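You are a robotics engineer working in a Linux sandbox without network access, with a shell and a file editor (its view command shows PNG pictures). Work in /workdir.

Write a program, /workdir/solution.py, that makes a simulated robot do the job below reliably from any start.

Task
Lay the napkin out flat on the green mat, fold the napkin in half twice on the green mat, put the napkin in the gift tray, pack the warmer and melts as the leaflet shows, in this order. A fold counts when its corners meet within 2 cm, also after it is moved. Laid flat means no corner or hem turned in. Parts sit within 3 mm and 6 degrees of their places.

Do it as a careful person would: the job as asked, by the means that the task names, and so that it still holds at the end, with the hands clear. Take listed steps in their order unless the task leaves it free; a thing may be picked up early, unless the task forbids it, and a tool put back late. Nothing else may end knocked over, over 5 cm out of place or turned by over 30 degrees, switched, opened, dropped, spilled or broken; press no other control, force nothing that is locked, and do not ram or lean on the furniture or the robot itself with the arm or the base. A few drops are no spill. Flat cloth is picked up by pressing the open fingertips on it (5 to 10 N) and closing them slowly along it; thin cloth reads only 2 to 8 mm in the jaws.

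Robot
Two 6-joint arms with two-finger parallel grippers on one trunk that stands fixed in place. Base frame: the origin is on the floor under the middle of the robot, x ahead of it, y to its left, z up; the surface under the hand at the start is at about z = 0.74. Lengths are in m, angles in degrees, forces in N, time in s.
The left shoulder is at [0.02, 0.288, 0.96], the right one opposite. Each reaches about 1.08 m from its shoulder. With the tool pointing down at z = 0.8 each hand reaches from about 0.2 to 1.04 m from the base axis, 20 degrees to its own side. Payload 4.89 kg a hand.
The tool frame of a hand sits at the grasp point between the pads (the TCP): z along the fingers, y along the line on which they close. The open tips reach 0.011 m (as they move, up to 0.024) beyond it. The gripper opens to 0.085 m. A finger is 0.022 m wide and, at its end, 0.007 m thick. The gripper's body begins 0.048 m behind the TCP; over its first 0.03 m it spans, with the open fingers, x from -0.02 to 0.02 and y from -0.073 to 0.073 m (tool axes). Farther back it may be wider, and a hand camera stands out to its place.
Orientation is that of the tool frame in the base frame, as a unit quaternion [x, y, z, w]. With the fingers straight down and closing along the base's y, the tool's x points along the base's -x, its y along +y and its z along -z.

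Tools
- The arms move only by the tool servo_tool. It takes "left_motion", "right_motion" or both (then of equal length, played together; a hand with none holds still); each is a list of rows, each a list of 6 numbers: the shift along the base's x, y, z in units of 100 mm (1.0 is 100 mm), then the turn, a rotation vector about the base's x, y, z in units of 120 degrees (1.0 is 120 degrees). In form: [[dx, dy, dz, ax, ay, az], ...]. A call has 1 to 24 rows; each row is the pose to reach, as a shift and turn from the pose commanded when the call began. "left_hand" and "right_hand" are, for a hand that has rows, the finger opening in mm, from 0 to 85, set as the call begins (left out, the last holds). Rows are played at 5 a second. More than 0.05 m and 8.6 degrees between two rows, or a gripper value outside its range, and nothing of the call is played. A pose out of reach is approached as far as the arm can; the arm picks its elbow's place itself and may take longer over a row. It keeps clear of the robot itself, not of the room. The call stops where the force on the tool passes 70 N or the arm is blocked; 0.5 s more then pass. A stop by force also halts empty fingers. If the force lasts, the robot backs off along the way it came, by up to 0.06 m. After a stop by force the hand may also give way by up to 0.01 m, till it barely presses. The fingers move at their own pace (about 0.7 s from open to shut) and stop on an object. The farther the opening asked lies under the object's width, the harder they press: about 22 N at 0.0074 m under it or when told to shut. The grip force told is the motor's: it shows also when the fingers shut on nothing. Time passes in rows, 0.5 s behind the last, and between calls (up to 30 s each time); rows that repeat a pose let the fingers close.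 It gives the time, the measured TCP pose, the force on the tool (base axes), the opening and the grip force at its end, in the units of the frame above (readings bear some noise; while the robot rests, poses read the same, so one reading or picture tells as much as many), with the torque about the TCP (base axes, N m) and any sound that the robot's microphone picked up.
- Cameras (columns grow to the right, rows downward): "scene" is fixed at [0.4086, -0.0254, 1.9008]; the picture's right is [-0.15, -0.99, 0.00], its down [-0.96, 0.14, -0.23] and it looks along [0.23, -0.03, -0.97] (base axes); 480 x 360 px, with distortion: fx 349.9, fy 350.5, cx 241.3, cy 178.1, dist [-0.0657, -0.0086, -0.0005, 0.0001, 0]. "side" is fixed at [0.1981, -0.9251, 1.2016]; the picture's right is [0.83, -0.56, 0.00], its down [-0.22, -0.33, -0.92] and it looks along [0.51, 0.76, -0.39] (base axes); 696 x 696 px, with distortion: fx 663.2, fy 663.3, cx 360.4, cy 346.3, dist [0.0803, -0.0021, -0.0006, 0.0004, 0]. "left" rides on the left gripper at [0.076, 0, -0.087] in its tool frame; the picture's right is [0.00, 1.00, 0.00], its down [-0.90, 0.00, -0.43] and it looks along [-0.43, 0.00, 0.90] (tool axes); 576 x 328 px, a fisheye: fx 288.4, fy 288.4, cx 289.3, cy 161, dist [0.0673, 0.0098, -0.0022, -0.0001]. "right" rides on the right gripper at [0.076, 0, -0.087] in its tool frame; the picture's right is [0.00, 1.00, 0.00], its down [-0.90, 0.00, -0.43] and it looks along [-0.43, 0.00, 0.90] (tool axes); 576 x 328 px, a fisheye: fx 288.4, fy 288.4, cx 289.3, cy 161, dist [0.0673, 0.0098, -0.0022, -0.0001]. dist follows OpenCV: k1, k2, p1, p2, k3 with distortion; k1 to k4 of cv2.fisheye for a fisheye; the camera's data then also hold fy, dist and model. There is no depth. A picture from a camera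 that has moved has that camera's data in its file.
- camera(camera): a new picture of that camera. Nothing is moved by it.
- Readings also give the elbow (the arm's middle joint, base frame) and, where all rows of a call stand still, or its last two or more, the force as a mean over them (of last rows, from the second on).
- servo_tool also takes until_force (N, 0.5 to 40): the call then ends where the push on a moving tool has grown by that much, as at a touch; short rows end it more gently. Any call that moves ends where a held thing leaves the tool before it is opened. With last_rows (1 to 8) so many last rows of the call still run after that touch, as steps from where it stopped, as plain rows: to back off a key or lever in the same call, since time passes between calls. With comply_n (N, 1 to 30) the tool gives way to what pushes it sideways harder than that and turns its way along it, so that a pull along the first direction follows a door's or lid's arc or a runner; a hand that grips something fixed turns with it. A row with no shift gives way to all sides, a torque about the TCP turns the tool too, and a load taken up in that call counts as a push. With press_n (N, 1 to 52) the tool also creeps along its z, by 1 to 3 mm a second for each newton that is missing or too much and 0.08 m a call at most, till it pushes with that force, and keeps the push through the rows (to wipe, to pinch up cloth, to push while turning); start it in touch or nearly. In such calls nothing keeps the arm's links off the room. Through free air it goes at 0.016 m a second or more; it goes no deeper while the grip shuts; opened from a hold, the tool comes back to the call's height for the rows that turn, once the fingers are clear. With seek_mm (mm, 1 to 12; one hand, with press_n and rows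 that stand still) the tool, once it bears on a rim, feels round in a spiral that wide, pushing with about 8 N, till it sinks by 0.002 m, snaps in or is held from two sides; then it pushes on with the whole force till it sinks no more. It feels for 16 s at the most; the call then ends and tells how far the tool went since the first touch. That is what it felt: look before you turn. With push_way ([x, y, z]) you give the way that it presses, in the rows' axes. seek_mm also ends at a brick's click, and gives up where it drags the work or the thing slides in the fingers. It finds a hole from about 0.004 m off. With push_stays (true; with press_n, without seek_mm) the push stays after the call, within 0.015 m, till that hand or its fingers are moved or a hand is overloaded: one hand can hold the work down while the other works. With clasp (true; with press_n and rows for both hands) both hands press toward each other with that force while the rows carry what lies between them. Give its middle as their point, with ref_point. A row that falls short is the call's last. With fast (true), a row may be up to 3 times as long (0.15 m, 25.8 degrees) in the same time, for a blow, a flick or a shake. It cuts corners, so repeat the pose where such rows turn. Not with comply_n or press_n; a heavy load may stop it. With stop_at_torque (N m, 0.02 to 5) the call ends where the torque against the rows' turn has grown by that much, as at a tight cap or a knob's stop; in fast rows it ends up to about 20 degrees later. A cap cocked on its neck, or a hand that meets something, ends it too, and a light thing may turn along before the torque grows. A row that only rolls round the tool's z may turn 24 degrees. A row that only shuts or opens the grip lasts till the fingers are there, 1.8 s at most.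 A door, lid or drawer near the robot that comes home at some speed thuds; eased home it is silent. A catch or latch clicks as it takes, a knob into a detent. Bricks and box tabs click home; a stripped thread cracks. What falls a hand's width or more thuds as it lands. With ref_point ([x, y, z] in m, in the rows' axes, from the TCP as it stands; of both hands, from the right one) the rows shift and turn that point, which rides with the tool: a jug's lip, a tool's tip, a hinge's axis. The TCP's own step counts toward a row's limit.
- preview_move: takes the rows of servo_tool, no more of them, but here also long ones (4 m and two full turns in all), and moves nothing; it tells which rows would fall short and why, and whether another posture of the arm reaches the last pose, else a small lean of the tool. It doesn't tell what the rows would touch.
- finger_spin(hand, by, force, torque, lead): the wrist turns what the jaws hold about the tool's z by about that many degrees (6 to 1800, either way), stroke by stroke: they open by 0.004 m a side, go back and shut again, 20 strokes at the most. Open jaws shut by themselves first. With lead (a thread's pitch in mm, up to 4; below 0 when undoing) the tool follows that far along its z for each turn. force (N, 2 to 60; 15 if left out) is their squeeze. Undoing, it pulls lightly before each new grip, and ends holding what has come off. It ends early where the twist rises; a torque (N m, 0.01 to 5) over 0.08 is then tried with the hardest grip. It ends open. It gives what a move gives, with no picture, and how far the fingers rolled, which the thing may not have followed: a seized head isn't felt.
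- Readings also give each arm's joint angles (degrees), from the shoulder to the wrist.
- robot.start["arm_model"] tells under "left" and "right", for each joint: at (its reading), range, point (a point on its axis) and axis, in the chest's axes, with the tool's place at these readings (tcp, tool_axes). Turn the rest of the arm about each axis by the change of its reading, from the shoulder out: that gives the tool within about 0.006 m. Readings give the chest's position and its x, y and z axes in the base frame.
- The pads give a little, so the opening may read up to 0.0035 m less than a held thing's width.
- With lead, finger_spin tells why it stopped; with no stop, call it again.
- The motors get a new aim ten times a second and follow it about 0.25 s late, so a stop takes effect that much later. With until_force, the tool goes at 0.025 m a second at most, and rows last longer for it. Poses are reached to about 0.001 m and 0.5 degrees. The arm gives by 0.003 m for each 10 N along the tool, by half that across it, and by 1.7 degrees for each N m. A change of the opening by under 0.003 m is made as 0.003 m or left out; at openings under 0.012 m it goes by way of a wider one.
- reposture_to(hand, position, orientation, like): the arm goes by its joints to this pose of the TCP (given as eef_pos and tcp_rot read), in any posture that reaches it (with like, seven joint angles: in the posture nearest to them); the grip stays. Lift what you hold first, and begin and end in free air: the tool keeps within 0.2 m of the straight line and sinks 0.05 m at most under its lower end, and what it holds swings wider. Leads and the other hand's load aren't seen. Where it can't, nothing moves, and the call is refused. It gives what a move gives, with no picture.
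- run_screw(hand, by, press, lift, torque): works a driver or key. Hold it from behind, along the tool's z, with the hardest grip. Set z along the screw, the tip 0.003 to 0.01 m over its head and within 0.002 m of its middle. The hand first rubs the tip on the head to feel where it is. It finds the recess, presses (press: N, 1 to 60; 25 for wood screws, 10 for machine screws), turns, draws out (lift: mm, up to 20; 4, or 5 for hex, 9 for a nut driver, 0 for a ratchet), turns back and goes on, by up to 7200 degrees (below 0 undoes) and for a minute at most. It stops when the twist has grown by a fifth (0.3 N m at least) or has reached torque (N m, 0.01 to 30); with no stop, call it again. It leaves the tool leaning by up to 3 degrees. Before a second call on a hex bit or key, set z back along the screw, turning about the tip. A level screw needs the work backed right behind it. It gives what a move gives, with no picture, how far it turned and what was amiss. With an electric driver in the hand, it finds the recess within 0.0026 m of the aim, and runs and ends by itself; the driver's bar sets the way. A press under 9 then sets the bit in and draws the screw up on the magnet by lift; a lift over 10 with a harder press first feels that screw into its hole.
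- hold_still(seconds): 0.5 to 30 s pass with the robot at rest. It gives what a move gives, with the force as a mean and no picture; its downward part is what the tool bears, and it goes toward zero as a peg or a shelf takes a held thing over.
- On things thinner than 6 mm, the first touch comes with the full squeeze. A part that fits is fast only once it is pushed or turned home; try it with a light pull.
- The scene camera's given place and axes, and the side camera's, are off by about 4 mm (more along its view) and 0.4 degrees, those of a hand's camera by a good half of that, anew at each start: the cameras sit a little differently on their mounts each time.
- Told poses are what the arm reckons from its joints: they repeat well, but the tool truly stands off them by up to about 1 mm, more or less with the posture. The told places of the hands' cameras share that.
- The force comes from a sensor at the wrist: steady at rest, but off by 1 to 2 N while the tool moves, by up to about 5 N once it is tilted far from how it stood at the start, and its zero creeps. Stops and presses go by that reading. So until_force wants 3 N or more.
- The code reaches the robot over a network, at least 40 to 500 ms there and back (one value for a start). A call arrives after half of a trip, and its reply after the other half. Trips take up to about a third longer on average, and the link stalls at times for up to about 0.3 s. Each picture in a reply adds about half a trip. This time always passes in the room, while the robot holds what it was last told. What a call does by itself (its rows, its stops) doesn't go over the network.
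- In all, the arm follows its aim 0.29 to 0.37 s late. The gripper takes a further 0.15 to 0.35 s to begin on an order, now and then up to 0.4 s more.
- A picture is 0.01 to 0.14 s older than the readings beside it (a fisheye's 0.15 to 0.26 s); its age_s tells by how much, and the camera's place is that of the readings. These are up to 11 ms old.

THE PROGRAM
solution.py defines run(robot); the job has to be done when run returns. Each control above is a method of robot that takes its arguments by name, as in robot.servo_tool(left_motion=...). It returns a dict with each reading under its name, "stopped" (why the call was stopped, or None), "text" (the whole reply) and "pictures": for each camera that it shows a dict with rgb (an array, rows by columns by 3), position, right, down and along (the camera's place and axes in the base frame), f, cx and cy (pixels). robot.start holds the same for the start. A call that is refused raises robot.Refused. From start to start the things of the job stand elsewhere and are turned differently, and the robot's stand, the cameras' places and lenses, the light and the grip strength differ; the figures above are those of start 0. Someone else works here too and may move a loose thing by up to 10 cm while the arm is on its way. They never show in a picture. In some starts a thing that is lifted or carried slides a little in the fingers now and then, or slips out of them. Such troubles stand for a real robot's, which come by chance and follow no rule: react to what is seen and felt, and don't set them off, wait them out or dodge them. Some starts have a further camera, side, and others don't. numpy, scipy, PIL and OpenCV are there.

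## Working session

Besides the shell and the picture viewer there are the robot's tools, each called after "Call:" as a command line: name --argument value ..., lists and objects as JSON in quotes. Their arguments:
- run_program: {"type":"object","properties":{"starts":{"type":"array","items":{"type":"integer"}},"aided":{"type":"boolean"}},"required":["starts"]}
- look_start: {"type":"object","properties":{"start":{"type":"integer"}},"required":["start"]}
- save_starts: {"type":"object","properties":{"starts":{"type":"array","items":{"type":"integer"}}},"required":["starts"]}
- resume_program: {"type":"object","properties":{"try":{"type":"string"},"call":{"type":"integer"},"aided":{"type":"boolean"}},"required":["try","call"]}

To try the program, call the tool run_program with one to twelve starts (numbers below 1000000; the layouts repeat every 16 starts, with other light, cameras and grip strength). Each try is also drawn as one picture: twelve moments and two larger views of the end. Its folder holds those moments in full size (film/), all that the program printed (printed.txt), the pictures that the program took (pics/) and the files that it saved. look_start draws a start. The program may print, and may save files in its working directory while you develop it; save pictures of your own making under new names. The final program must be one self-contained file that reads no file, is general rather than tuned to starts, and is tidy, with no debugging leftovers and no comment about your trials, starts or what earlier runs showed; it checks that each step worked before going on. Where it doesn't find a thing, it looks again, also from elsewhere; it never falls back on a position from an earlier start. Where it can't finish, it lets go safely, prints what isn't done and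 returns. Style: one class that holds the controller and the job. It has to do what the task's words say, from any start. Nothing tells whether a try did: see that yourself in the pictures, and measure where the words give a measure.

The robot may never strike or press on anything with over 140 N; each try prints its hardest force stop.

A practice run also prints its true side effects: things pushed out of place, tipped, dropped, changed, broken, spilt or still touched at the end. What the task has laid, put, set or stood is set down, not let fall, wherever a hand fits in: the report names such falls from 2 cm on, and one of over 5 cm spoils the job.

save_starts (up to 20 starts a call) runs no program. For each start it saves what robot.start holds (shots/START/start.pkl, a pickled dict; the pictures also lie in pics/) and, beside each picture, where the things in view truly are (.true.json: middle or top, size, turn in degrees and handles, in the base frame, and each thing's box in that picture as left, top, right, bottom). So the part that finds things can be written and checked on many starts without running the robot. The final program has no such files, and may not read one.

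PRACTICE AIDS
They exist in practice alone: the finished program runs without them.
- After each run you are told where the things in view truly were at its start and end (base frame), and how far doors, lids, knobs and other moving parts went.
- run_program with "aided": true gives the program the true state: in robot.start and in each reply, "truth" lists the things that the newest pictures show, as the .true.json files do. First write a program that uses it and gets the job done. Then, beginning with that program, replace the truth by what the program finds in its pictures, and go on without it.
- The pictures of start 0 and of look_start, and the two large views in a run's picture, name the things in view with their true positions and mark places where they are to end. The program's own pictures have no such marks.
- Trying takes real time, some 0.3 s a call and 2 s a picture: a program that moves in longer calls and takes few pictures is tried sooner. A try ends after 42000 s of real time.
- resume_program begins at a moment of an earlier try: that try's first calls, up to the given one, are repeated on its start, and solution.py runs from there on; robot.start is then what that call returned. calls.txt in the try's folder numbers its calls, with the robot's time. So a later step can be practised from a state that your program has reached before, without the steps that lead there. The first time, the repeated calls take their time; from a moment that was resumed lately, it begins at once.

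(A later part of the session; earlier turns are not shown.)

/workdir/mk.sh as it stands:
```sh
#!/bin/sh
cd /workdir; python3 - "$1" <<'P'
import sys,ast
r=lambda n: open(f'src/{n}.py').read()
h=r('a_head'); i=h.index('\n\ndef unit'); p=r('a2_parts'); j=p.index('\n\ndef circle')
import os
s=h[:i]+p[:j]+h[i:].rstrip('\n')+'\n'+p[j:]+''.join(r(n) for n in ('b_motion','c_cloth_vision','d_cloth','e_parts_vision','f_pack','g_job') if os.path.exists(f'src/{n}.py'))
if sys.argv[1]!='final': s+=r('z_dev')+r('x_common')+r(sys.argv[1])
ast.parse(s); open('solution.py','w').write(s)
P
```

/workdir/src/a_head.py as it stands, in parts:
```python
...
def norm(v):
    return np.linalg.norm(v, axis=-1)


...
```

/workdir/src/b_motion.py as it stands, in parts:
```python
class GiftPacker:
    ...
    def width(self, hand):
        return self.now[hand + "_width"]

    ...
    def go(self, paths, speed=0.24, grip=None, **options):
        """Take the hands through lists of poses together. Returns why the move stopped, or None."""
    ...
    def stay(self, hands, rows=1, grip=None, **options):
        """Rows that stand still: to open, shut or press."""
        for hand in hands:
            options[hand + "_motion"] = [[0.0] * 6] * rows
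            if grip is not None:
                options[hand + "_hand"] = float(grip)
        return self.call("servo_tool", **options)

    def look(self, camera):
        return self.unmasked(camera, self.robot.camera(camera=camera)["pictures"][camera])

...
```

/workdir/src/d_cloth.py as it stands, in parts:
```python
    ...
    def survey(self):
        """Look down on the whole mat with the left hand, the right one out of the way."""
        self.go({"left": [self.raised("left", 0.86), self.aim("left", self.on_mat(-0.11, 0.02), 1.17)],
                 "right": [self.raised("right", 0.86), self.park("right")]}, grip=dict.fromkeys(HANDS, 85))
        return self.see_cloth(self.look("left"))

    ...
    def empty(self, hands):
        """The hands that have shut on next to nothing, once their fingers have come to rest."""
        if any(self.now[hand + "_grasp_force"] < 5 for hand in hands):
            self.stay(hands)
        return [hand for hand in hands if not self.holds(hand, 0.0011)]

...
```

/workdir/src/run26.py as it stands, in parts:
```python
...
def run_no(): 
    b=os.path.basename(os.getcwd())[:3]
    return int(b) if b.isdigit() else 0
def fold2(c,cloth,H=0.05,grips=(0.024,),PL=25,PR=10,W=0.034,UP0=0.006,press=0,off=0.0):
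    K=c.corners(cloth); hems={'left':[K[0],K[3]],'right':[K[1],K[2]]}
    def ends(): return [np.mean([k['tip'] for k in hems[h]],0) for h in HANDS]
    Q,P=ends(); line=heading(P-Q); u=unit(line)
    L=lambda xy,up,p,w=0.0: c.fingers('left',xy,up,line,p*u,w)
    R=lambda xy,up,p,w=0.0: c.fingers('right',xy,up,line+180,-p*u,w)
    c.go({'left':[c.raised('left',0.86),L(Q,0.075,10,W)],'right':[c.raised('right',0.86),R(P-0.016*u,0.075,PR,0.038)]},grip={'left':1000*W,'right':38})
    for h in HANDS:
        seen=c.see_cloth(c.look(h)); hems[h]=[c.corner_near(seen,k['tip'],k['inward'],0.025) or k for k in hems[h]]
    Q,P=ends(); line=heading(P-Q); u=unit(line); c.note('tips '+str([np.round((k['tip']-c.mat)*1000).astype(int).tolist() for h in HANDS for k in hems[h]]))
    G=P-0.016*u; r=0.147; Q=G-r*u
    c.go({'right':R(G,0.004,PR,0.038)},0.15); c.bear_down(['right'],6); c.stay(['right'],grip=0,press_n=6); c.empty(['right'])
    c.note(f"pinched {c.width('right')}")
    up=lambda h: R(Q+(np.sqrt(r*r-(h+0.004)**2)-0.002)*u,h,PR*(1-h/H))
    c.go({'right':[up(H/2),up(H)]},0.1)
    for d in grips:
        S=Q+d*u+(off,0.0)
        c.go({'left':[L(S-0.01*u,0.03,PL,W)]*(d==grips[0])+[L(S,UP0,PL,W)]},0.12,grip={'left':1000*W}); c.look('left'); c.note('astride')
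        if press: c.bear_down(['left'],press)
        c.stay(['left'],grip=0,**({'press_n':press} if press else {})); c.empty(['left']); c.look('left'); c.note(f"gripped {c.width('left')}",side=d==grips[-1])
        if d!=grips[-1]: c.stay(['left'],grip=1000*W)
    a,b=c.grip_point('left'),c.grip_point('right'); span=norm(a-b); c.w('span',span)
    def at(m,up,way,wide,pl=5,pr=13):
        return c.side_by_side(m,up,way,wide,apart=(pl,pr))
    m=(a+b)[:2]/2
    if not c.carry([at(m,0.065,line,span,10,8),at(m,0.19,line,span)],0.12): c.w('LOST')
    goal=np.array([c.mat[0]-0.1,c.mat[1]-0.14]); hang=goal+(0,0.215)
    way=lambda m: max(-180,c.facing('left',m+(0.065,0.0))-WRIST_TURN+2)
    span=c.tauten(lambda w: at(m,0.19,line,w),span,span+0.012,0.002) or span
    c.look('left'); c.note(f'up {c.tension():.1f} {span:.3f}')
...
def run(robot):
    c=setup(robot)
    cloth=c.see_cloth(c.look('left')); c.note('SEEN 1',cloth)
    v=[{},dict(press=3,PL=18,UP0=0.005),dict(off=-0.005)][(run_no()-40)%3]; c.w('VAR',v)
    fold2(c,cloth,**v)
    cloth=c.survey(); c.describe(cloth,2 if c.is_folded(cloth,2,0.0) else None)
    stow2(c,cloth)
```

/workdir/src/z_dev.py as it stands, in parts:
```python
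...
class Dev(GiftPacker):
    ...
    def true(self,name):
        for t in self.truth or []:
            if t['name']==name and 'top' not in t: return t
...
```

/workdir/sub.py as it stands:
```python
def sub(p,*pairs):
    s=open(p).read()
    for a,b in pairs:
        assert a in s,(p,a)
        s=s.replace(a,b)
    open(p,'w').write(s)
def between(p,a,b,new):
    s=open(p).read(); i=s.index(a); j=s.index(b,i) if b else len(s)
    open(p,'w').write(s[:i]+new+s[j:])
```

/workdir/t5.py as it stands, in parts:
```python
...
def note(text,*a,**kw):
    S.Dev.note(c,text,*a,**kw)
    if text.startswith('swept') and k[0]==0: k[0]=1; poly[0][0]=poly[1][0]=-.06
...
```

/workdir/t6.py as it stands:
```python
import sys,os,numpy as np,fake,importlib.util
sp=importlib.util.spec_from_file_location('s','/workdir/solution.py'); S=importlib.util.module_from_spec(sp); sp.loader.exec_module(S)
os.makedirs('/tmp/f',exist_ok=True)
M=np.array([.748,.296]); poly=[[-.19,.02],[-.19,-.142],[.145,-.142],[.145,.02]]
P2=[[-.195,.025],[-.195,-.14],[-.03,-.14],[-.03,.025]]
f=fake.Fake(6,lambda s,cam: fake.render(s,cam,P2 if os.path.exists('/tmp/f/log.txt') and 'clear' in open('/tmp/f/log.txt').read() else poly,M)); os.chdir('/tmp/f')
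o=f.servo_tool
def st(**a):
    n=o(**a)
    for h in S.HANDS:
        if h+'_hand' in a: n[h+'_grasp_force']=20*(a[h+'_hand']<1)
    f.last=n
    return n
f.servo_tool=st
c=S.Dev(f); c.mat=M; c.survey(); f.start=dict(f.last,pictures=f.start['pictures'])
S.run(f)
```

View /workdir/v/a.png

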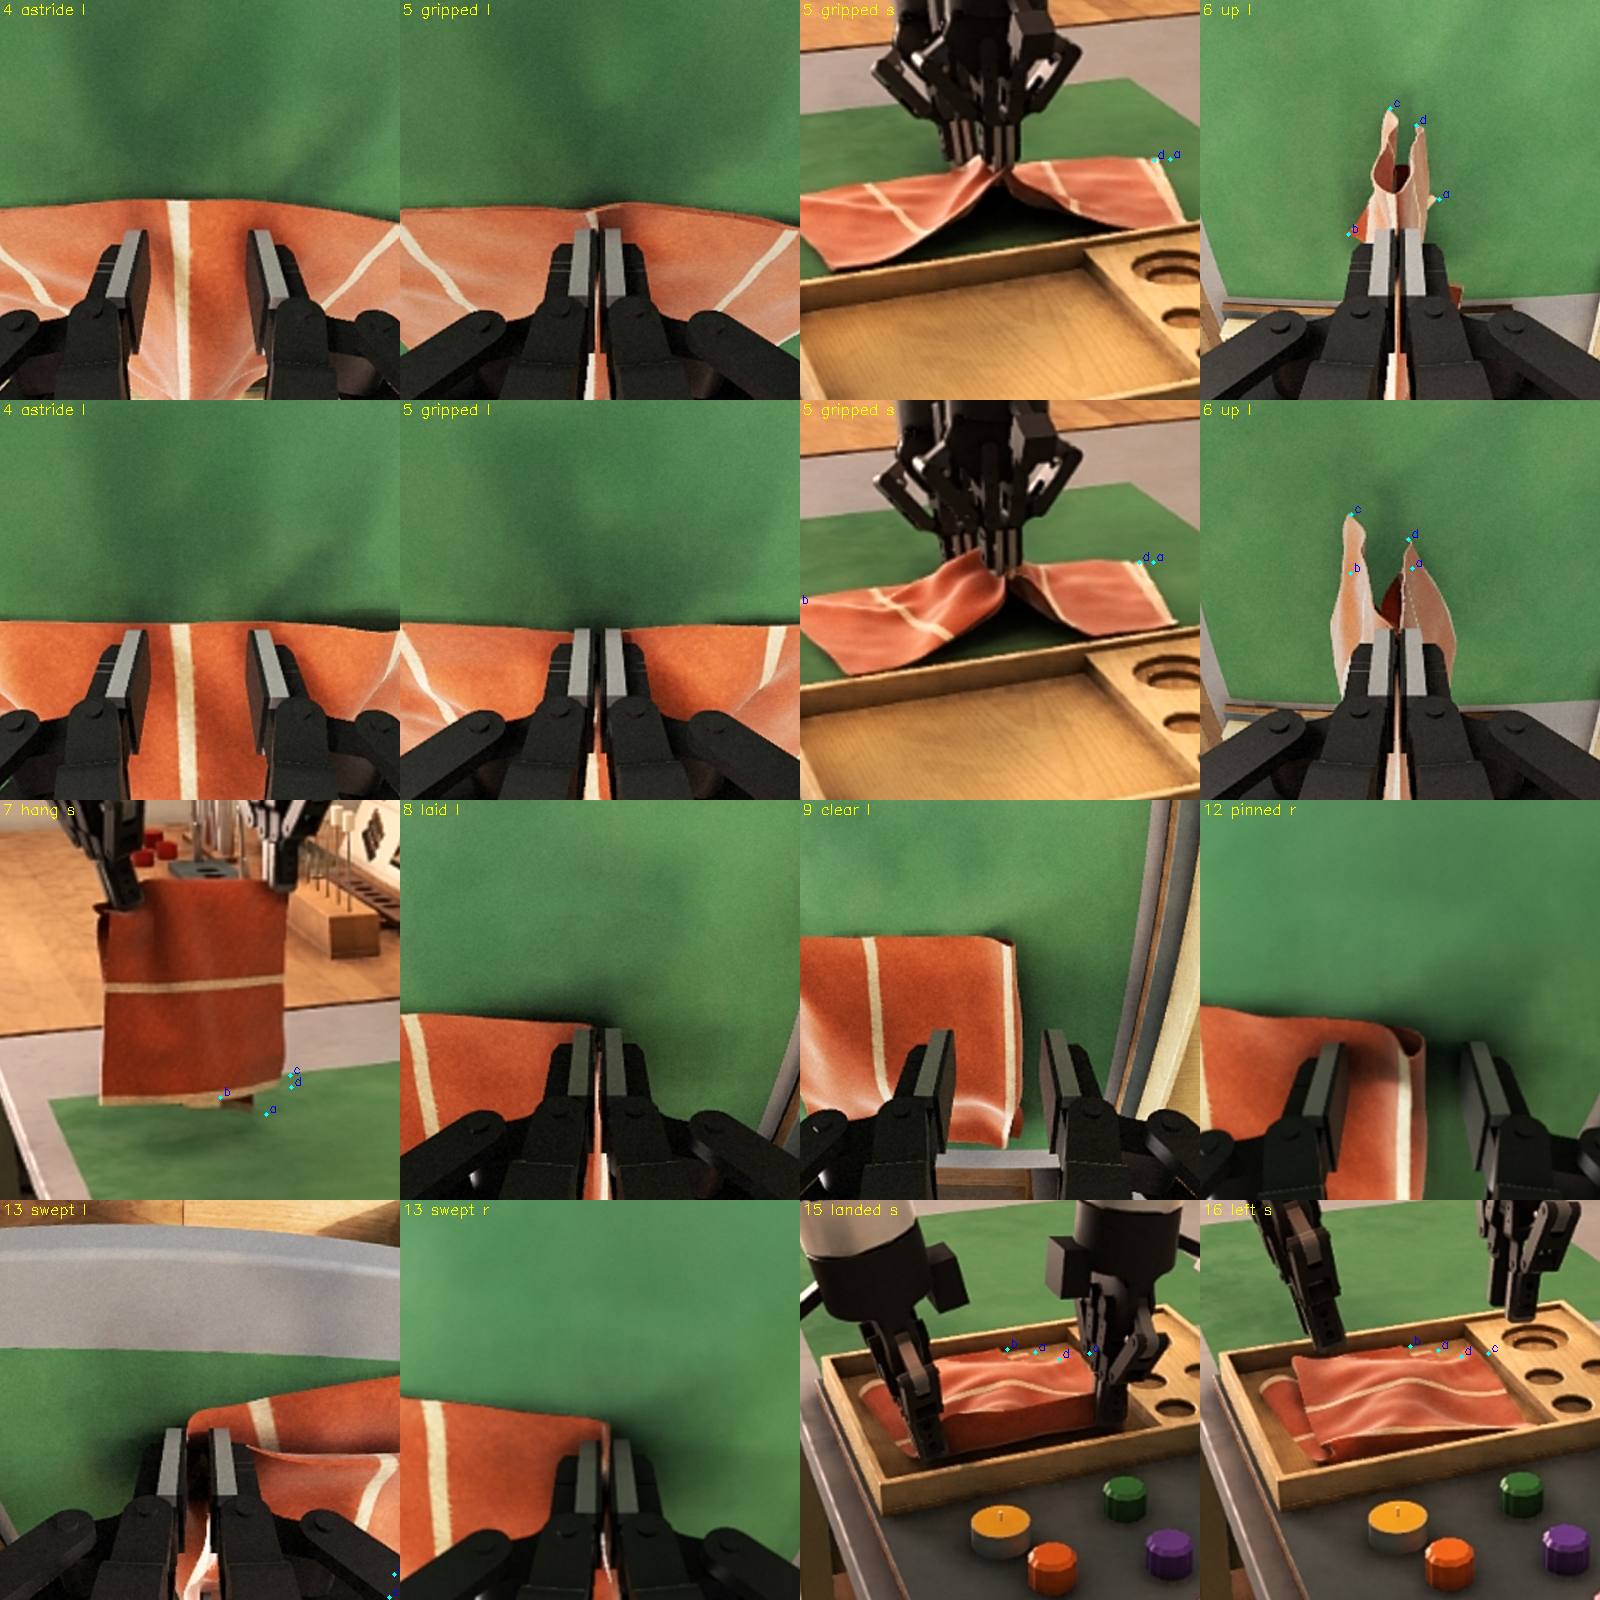

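```bash
cd /workdir
python3 - <<'P'
import sub
s=open('src/run26.py').read()
i=s.index("    for d in grips:"); j=s.index("    a,b=c.grip_point")
s=s[:i]+'''    S=Q+d0*u
    c.go({'left':[L(S-0.02*u,0.035,PL,W),L(S,UP0,PL,W)]},0.12); c.look('left'); c.note('astride')
    c.go({'left':L(S,UP0,PL,GAP)},grip={'left':1000*GAP}); c.stay(['left'],2); c.look('left'); c.note('narrowed')
    c.go({'left':L(Q+d1*u,UP0,PL2,GAP)},0.05); c.look('left'); c.note('slid')
    c.stay(['left'],grip=0); c.empty(['left']); c.look('left'); c.note(f"gripped {c.width('left')}",side=True)
'''+s[j:]
s=s.replace("H=0.05,grips=(0.024,),PL=25,PR=10,W=0.034,UP0=0.006,press=0,off=0.0","H=0.05,d0=0.078,d1=0.03,PL=25,PL2=20,PR=10,W=0.05,UP0=0.0055,GAP=0.013,stow=False")
s=s.replace("v=[{},dict(press=3,PL=18,UP0=0.005),dict(off=-0.005)][(run_no()-40)%3]","v=[{},dict(H=0.065,d0=0.066,W=0.046,GAP=0.017)][run_no()%2]")
s=s.replace("    cloth=c.survey(); c.describe","    C=np.array(c.true('napkin')['own_corners'])\n    if norm(C[:,None]-C).max()>0.024: return\n    cloth=c.survey(); c.describe")
open('src/run26.py','w').write(s)
P
./mk.sh run26; rm -f /tmp/f/log.txt; python3 t6.py 2>&1 | tail; grep -c . /tmp/f/log.txt; tail -1 /tmp/f/log.txt
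```

```text
48
[1s c33.2] N11 clear  TRUE open 0.22 top 0.81 [[-92, -20, 1], [-18, -103, 1], [-19, -68, 53], [137, 6, 2]]
```

Call:
resume_program --try "037_start70" --call 101 --aided true

```text
start 70: the program ran to its end; ended at 226 s after 29 calls; force stops 0; side effects: none; picture: runs/042_start70/film.png
truly, at the start (base frame, m): napkin middle [0.755, 0.252, 0.764], its own corners [[0.656, 0.276, 0.741], [0.73, 0.193, 0.741], [0.729, 0.228, 0.793], [0.885, 0.302, 0.742]], 22% lying open; green mat top [0.748, 0.298, 0.74], turned -90.0 degrees; gift tray top [0.635, -0.057, 0.758], turned -90.0 degrees; beeswax tealight middle [0.588, -0.227, 0.764], turned -90.0 degrees; melt warmer middle [0.787, -0.236, 0.781], turned 34.0 degrees; warmer dish middle [0.8, -0.36, 0.762], turned -44.0 degrees; pink wax melt middle [0.679, -0.362, 0.762], turned -90.0 degrees; green wax melt middle [0.679, -0.222, 0.762], turned -90.0 degrees; orange wax melt middle [0.605, -0.279, 0.762], turned 71.0 degrees; purple wax melt middle [0.679, -0.292, 0.762], turned -90.0 degrees; red wax melt middle [0.654, -0.439, 0.755], turned 4.0 degrees; gift board middle [0.686, -0.172, 0.746], turned -90.0 degrees; gift tray middle [0.682, -0.057, 0.765], turned -90.0 degrees
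truly, at the end (base frame, m): napkin middle [0.706, 0.375, 0.77], its own corners [[0.769, 0.39, 0.741], [0.762, 0.422, 0.741], [0.772, 0.46, 0.741], [0.797, 0.364, 0.741]], 15% lying open; green mat top [0.748, 0.298, 0.74], turned -90.0 degrees; gift tray top [0.635, -0.057, 0.758], turned -90.0 degrees; beeswax tealight middle [0.588, -0.227, 0.764], turned -90.0 degrees; melt warmer middle [0.787, -0.236, 0.781], turned 34.0 degrees; warmer dish middle [0.8, -0.36, 0.762], turned -44.0 degrees; pink wax melt middle [0.679, -0.362, 0.762], turned -90.0 degrees; green wax melt middle [0.679, -0.222, 0.762], turned -90.0 degrees; orange wax melt middle [0.605, -0.279, 0.762], turned 71.0 degrees; purple wax melt middle [0.679, -0.292, 0.762], turned -90.0 degrees; red wax melt middle [0.654, -0.439, 0.755], turned 4.0 degrees; gift tray middle [0.682, -0.057, 0.765], turned -90.0 degrees
```

Call:
resume_program --try "037_start70" --call 101 --aided true

```text
start 70: the program ran to its end; ended at 223 s after 30 calls; force stops 0; side effects: none; picture: runs/043_start70/film.png
truly, at the start (base frame, m): napkin middle [0.755, 0.252, 0.764], its own corners [[0.656, 0.276, 0.741], [0.73, 0.193, 0.741], [0.729, 0.228, 0.793], [0.885, 0.302, 0.742]], 22% lying open; green mat top [0.748, 0.298, 0.74], turned -90.0 degrees; gift tray top [0.635, -0.057, 0.758], turned -90.0 degrees; beeswax tealight middle [0.588, -0.227, 0.764], turned -90.0 degrees; melt warmer middle [0.787, -0.236, 0.781], turned 34.0 degrees; warmer dish middle [0.8, -0.36, 0.762], turned -44.0 degrees; pink wax melt middle [0.679, -0.362, 0.762], turned -90.0 degrees; green wax melt middle [0.679, -0.222, 0.762], turned -90.0 degrees; orange wax melt middle [0.605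, -0.279, 0.762], turned 71.0 degrees; purple wax melt middle [0.679, -0.292, 0.762], turned -90.0 degrees; red wax melt middle [0.654, -0.439, 0.755], turned 4.0 degrees; gift board middle [0.686, -0.172, 0.746], turned -90.0 degrees; gift tray middle [0.682, -0.057, 0.765], turned -90.0 degrees
truly, at the end (base frame, m): napkin middle [0.691, 0.341, 0.758], its own corners [[0.735, 0.378, 0.741], [0.738, 0.404, 0.741], [0.74, 0.429, 0.741], [0.753, 0.338, 0.74]], 21% lying open; green mat top [0.748, 0.298, 0.74], turned -90.0 degrees; gift tray top [0.635, -0.057, 0.758], turned -90.0 degrees; beeswax tealight middle [0.588, -0.227, 0.764], turned -90.0 degrees; melt warmer middle [0.787, -0.236, 0.781], turned 34.0 degrees; warmer dish middle [0.8, -0.36, 0.762], turned -44.0 degrees; pink wax melt middle [0.679, -0.362, 0.762], turned -90.0 degrees; green wax melt middle [0.679, -0.222, 0.762], turned -90.0 degrees; orange wax melt middle [0.605, -0.279, 0.762], turned 71.0 degrees; purple wax melt middle [0.679, -0.292, 0.762], turned -90.0 degrees; red wax melt middle [0.654, -0.439, 0.755], turned 4.0 degrees; gift tray middle [0.682, -0.057, 0.765], turned -90.0 degrees
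```

```bash
cd /workdir; for r in 042 043; do grep -v "^\[.*\]    *\(look\|TEXT\)" runs/$r*/log.txt | grep "N[0-9]\|VAR\|LOST\|SHORT\|span\|{'left_motion': [0-9]*\(, 'left_hand': [0-9.]*\)\?}" | cut -c1-170; done;  python3 sh.py v/b.png runs/042_start70 400 4 0.16 150 4l 5l 6l 7ls 8l 9s 11l; python3 sh.py v/c.png runs/043_start70 400 4 0.16 150 4l 5l 6l 7ls 8l 9s 11l; python3 - <<'P'
import cv2,numpy as np
cv2.imwrite('/workdir/v/a.png',np.vstack([cv2.imread('/workdir/v/b.png'),cv2.imread('/workdir/v/c.png')]))
P
```

```text
[1s c187.8] N1 SEEN 1 area 0.0573 TRUE open 0.51 top 0.752 [[150, 14, 2], [-187, 21, 1], [-193, 23, 4], [138, 21, 1]]
[1s c187.8] VAR {}
[12s c191.4] N2 tips [[-194, 23], [148, 11], [-196, -139], [150, -140]]  TRUE open 0.51 top 0.752 [[150, 14, 2], [-187, 21, 1], [-193, 23, 4], [138, 21, 1]]
[96s c200.3] N3 pinched 0.0032  TRUE open 0.51 top 0.752 [[150, 14, 2], [-187, 21, 1], [-193, 23, 4], [138, 21, 1]]
[139s c203.8]    servo_tool {'left_motion': 6}  |l [0.725, 0.25, 0.7697][-90.0, 0.0, -25.0] F[-0.1, 0.1, 0.1] w0.0499 g0.1
[142s c203.8] N4 astride  TRUE open 0.46 top 0.797 [[147, -9, 2], [-183, 0, 1], [-189, 0, 5], [135, -3, 1]]
[169s c205.7]    servo_tool {'left_motion': 1, 'left_hand': 13.0}  |l [0.7253, 0.2518, 0.7725][-90.0, -0.0, -25.0] F[-0.1, 0.1, -0.7] w0.0099 g0.1
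[186s c206.8]    servo_tool {'left_motion': 2}  |l [0.7253, 0.2518, 0.7725][-90.0, -0.0, -25.0] F[0.0, 0.0, -0.6] w0.0099 g0.1
[189s c206.8] N5 narrowed  TRUE open 0.43 top 0.797 [[136, -8, 3], [-178, 0, 1], [-173, 3, 7], [120, -3, 1]]
[219s c208.9]    servo_tool {'left_motion': 6}  |l [0.7246, 0.2959, 0.7732][-90.0, 0.0, -20.0] F[-0.2, -5.0, 1.3] w0.0096 g0.1
[222s c208.9] N6 slid  TRUE open 0.44 top 0.79 [[137, 4, 3], [-182, 8, 1], [-174, 37, 4], [120, 32, 1]]
[288s c214.7]    servo_tool {'left_motion': 1, 'left_hand': 0.0}  |l [0.7243, 0.2965, 0.7736][-90.0, 0.0, -21.0] F[0.0, -4.8, 2.2] w0.0032 g10.5
[294s c214.7] N7 gripped 0.0032  TRUE open 0.44 top 0.79 [[130, 14, 3], [-180, 12, 1], [-168, 45, 4], [112, 42, 1]]
[294s c214.7] span 0.1086172536476526
[323s c217.5] N8 up 4.9 0.109  TRUE open 0.09 top 0.965 [[-13, 57, 42], [-42, 48, 39], [-72, 61, 66], [-28, 71, 67]]
[362s c220.6] N9 hang 1.9 0.109  TRUE open 0.08 top 0.963 [[13, 94, 41], [-3, 118, 37], [-3, 155, 63], [25, 112, 67]]
[379s c222.0] LOST
[382s c222.0] N10 laid  TRUE open 0.08 top 0.952 [[23, 82, 33], [22, 102, 31], [26, 150, 60], [36, 92, 58]]
[407s c225.4] N11 clear  TRUE open 0.15 top 0.845 [[21, 94, 1], [14, 126, 1], [24, 164, 1], [49, 68, 1]]
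[2s c187.8] N1 SEEN 1 area 0.0573 TRUE open 0.51 top 0.752 [[150, 14, 2], [-187, 21, 1], [-193, 23, 4], [138, 21, 1]]
[2s c187.8] VAR {'H': 0.065, 'd0': 0.066, 'W': 0.046, 'GAP': 0.017}
[13s c191.4] N2 tips [[-194, 22], [148, 11], [-196, -139], [150, -140]]  TRUE open 0.51 top 0.752 [[150, 14, 2], [-187, 21, 1], [-193, 23, 4], [138, 21, 1]]
[61s c197.5] N3 pinched 0.002  TRUE open 0.51 top 0.752 [[150, 14, 2], [-187, 21, 1], [-193, 23, 4], [138, 21, 1]]
[106s c200.9]    servo_tool {'left_motion': 5}  |l [0.7239, 0.2618, 0.77][-90.0, 0.0, -25.0] F[0.4, 0.1, 0.1] w0.0461 g0.0
[108s c200.9] N4 astride  TRUE open 0.42 top 0.813 [[143, -20, 2], [-177, -7, 1], [-185, -6, 2], [132, -12, 1]]
[127s c202.7]    servo_tool {'left_motion': 1, 'left_hand': 17.0}  |l [0.7259, 0.2643, 0.7726][-90.0, 0.0, -25.0] F[-0.3, -0.1, -0.3] w0.0159 g0.6
[140s c203.8]    servo_tool {'left_motion': 2}  |l [0.7259, 0.2643, 0.7726][-90.0, 0.0, -25.0] F[-0.3, -0.2, -0.3] w0.0159 g0.3
[143s c203.8] N5 narrowed  TRUE open 0.4 top 0.813 [[138, -19, 2], [-168, -5, 1], [-172, -4, 5], [127, -12, 1]]
[165s c205.7]    servo_tool {'left_motion': 5}  |l [0.7245, 0.2956, 0.7741][-90.0, -0.0, -21.0] F[0.4, -7.9, 3.7] w0.0159 g0.1
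[167s c205.7] N6 slid  TRUE open 0.4 top 0.811 [[135, -19, 2], [-168, 2, 1], [-172, 12, 4], [125, -11, 1]]
[239s c211.5]    servo_tool {'left_motion': 1, 'left_hand': 0.0}  |l [0.7245, 0.2954, 0.7744][-90.0, -0.0, -21.0] F[-0.2, -7.7, 4.9] w0.0035 g6.8
[245s c211.5] N7 gripped 0.0035  TRUE open 0.39 top 0.811 [[128, -12, 2], [-159, 12, 1], [-162, 25, 4], [116, -4, 1]]
[245s c211.5] span 0.1052843164872198
[281s c214.3] N8 up 5.8 0.105  TRUE open 0.07 top 0.956 [[-6, 20, 34], [-31, 46, 55], [-40, 59, 58], [-9, 30, 50]]
[320s c217.4] N9 hang 2.2 0.105  TRUE open 0.07 top 0.959 [[-15, 86, 40], [1, 107, 59], [11, 122, 63], [-15, 77, 56]]
[339s c218.7] LOST
[342s c218.7] N10 laid  TRUE open 0.08 top 0.94 [[-8, 73, 22], [11, 89, 43], [20, 116, 48], [-14, 61, 38]]
[379s c222.8] N11 clear  TRUE open 0.21 top 0.787 [[-13, 82, 1], [-10, 108, 1], [-8, 133, 1], [5, 42, 0]]
```

View /workdir/v/a.png

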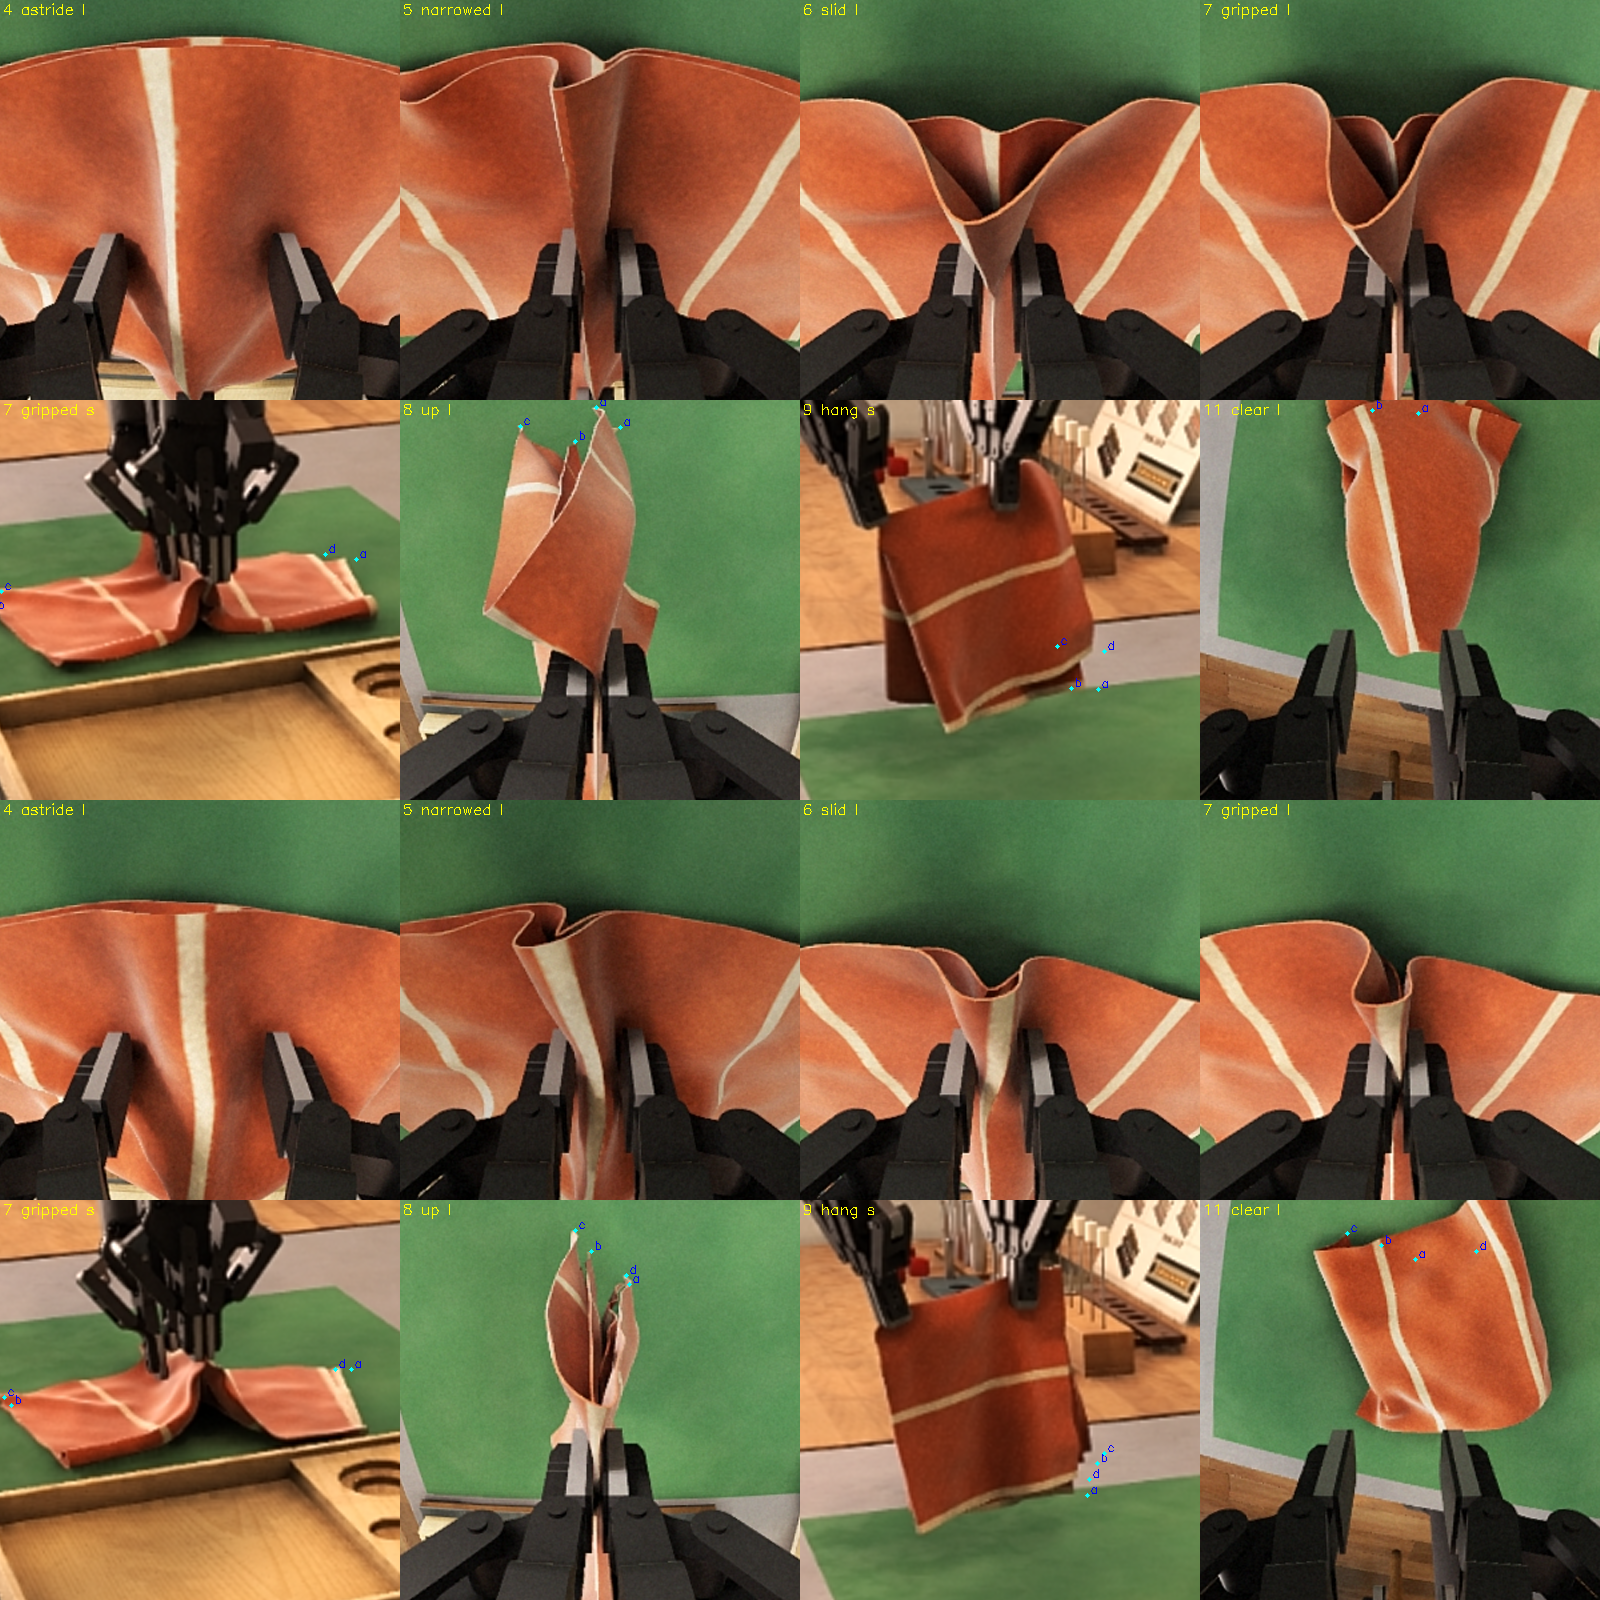

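```bash
cd /workdir
cat cc.py; grep " N[0-9]" runs/037_start70/log.txt | cut -c1-120 | sed -n 1,40p
```

```text
import sys,re,json,cv2,numpy as np,pk,solution as S
# cc.py OUT size half 'note:cam,note:cam' runs... : crops round the true corners (layers 3,4) at the picture last taken by cam before each note
out,size,half=sys.argv[1],int(sys.argv[2]),float(sys.argv[3]); rows=[]
for d in sys.argv[5:]:
    looks=pk.looks(d); L=open(d+'/log.txt').read().split('\n'); row=[]
    for spec in sys.argv[4].split(','):
        key,cam,*nth=spec.split(':'); nth=int(nth[0]) if nth else 0; last={}; got=[]; order=None
        for l in L:
            m=re.search(r'look (\w+) (\d+)',l)
            if m: last[m.group(1)]=int(m.group(2))
            m=re.match(r'\[\d+s c[\d.]+\] N\d+ (.*)',l)
            if m and m.group(1).startswith('SEEN 0'):
                C=np.array(eval(l[l.index('[[',l.index('TRUE')):])); i=np.argsort(C[:,0]); n=i[:2][np.argsort(C[i[:2],1])]; fa=i[2:][np.argsort(C[i[2:],1])]; order=[fa[0],fa[1],n[1],n[0]]
            if m and m.group(1).startswith(key) and cam in last and order: got.append((last[cam],order))
        if len(got)<=nth: row.append(np.zeros((size,size,3),np.uint8)); continue
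        f,t=looks[got[nth][0]-1]; p=pk.load(f); th=pk.things(t)
        if 'napkin' not in th: row.append(np.zeros((size,size,3),np.uint8)); continue
        C=np.array(th['napkin']['own_corners'])[got[nth][1]]; P=C[2:].mean(0)
        if cam=='left' and key in('swept','opened','stroked','landed'): P=P+[0,-0.02,0]
        u=S.project(p,P); h=half*p['f']/np.linalg.norm(P-p['position']); s=size/2/h
        im=cv2.warpAffine(p['rgb'][...,::-1].copy(),np.array([[s,0,size/2-s*u[0]],[0,s,size/2-s*u[1]]]),(size,size),flags=cv2.INTER_CUBIC)
        for j,c in enumerate(S.project(p,C)):
            q=((c-u)*s+size/2).astype(int); cv2.circle(im,tuple(q.tolist()),2,(255,255,0),-1); cv2.putText(im,str(j+1),(int(q[0])+3,int(q[1])-2),0,0.4,(255,0,0),1)
        cv2.putText(im,d[-2:]+' '+key,(2,14),0,0.5,(0,255,255),1); row.append(im)
    rows.append(np.hstack(row))
cv2.imwrite(out,np.vstack(rows))
[116s c47.7] N1 SEEN None 2.0 6.0 1.7 2.5 [ 93 161 134 227] 0.046 area 0.0247 TRUE open 0.22 top 0.81 [[-92, -20, 1], [-
[116s c47.7] N2 tip area 0.0247 TRUE open 0.22 top 0.81 [[-92, -20, 1], [-18, -103, 1], [-19, -68, 53], [137, 6, 2]]
[525s c73.6] N3 trail L=0.338 area 0.0314 TRUE open 0.28 top 0.784 [[227, 88, 0], [43, -7, 4], [-99, 36, 1], [68, -2, 1]
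[581s c78.8] N4 tip area 0.0314 TRUE open 0.28 top 0.784 [[227, 88, 0], [43, -7, 4], [-99, 36, 1], [68, -2, 1]]
[893s c106.8] N5 trail L=0.435 area 0.0424 TRUE open 0.39 top 0.764 [[-190, -4, 4], [-68, 116, 4], [255, 130, 13], [-45,
[1231s c129.4] N6 corner d=0.297 area 0.0354 TRUE open 0.33 top 0.767 [[26, -175, 4], [-35, -46, 3], [106, 244, 10], [35
[1495s c144.2] N7 hang span 0.274  TRUE open 0.1 top 1.089 [[-51, -145, 28], [-53, -156, 346], [-50, 159, 339], [6, 169,
[1755s c160.6] N8 SEEN 0 0.1 0.4 0.4 0.3 [327 327 327 327] 0.007 area 0.1095 TRUE open 0.97 top 0.75 [[124, -162, 1], [-
[1769s c164.0] N9 tips [[118, -158], [124, 164], [-203, 185], [-209, -148]]  TRUE open 0.97 top 0.75 [[124, -162, 1], [-
[2026s c177.6] N10 hang 0.2989386068920626  TRUE open 0.07 top 0.942 [[145, 93, 36], [-186, 80, 36], [-195, 85, 39], [13
[2104s c187.7] N11 SEEN 1 0.2 0.2 0.2 0.5 [165 336 161 339] 0.008 area 0.0573 TRUE open 0.51 top 0.752 [[150, 14, 2], [-
[2114s c191.2] N12 ends [[-192.5, 23.0], [-194.0, -142.0], [-192.3, 21.7], [-191.3, -140.3]]  TRUE open 0.51 top 0.752 [
[2188s c197.2] N13 swept 0.0023 0.0032  TRUE open 0.46 top 0.766 [[145, 19, 2], [-165, 12, 1], [-159, 7, 23], [133, 26, 
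[2226s c199.3] N14 lifted area 0.0280 TRUE open 0.34 top 0.861 [[145, 19, 2], [-73, 8, 85], [-69, 8, 117], [133, 26, 1]]
[2278s c201.6] N15 ends [[146.5, 11.0], [142.0, -149.5], [142.9, 23.7], [139.8, -138.2]]  TRUE open 0.26 top 0.84 [[145,
[2306s c203.2] N16 ends [[142.9, 23.7], [139.8, -138.2], [142.6, 24.0], [140.0, -136.5]]  TRUE open 0.25 top 0.8 [[146, 
[2362s c206.5] N17 opened  TRUE open 0.25 top 0.763 [[138, 26, 2], [79, 5, 8], [131, 22, 22], [127, 31, 1]]
[2444s c214.2] N18 stroked  TRUE open 0.25 top 0.764 [[139, 26, 0], [128, 23, 8], [149, 20, 2], [127, 31, 1]]
[2469s c219.6] N19 SEEN 2 0.3 0.3 1.2 1.1 [164 162 149 171] 0.011 area 0.0282 TRUE open 0.26 top 0.765 [[139, 26, 1], [1
[2503s c229.9] N20 ends [[-24.5, 15.5], [-6.5, -148.0], [-28.6, 20.7], [-11.0, -145.1]]  TRUE open 0.26 top 0.765 [[139,
[2754s c242.6] N21 swept 0.0067 0.0087  TRUE open 0.16 top 0.784 [[138, 22, 1], [128, 18, 19], [152, 16, 3], [128, 27, 2
[2864s c247.0] N22 swung 0.0043 0.0064  TRUE open 0.17 top 0.79 [[-192, -37, 1], [-193, -55, 18], [-188, -25, 3], [-196,
[2931s c249.8] N23 over  TRUE open 0.14 top 0.838 [[-195, -218, 3], [-195, -217, 36], [-189, -207, 1], [-198, -228, 16]]
[2994s c252.1] N24 landed  TRUE open 0.17 top 0.809 [[-196, -271, 19], [-194, -291, 37], [-188, -259, 23], [-199, -287, 
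[3040s c255.7] N25 unpleated  TRUE open 0.22 top 0.79 [[-196, -274, 19], [-195, -293, 36], [-189, -261, 23], [-199, -290
[3073s c268.0] N26 stowed [176. 163.] 0.098  TRUE open 0.22 top 0.79 [[-196, -274, 19], [-195, -293, 36], [-189, -261, 2
```

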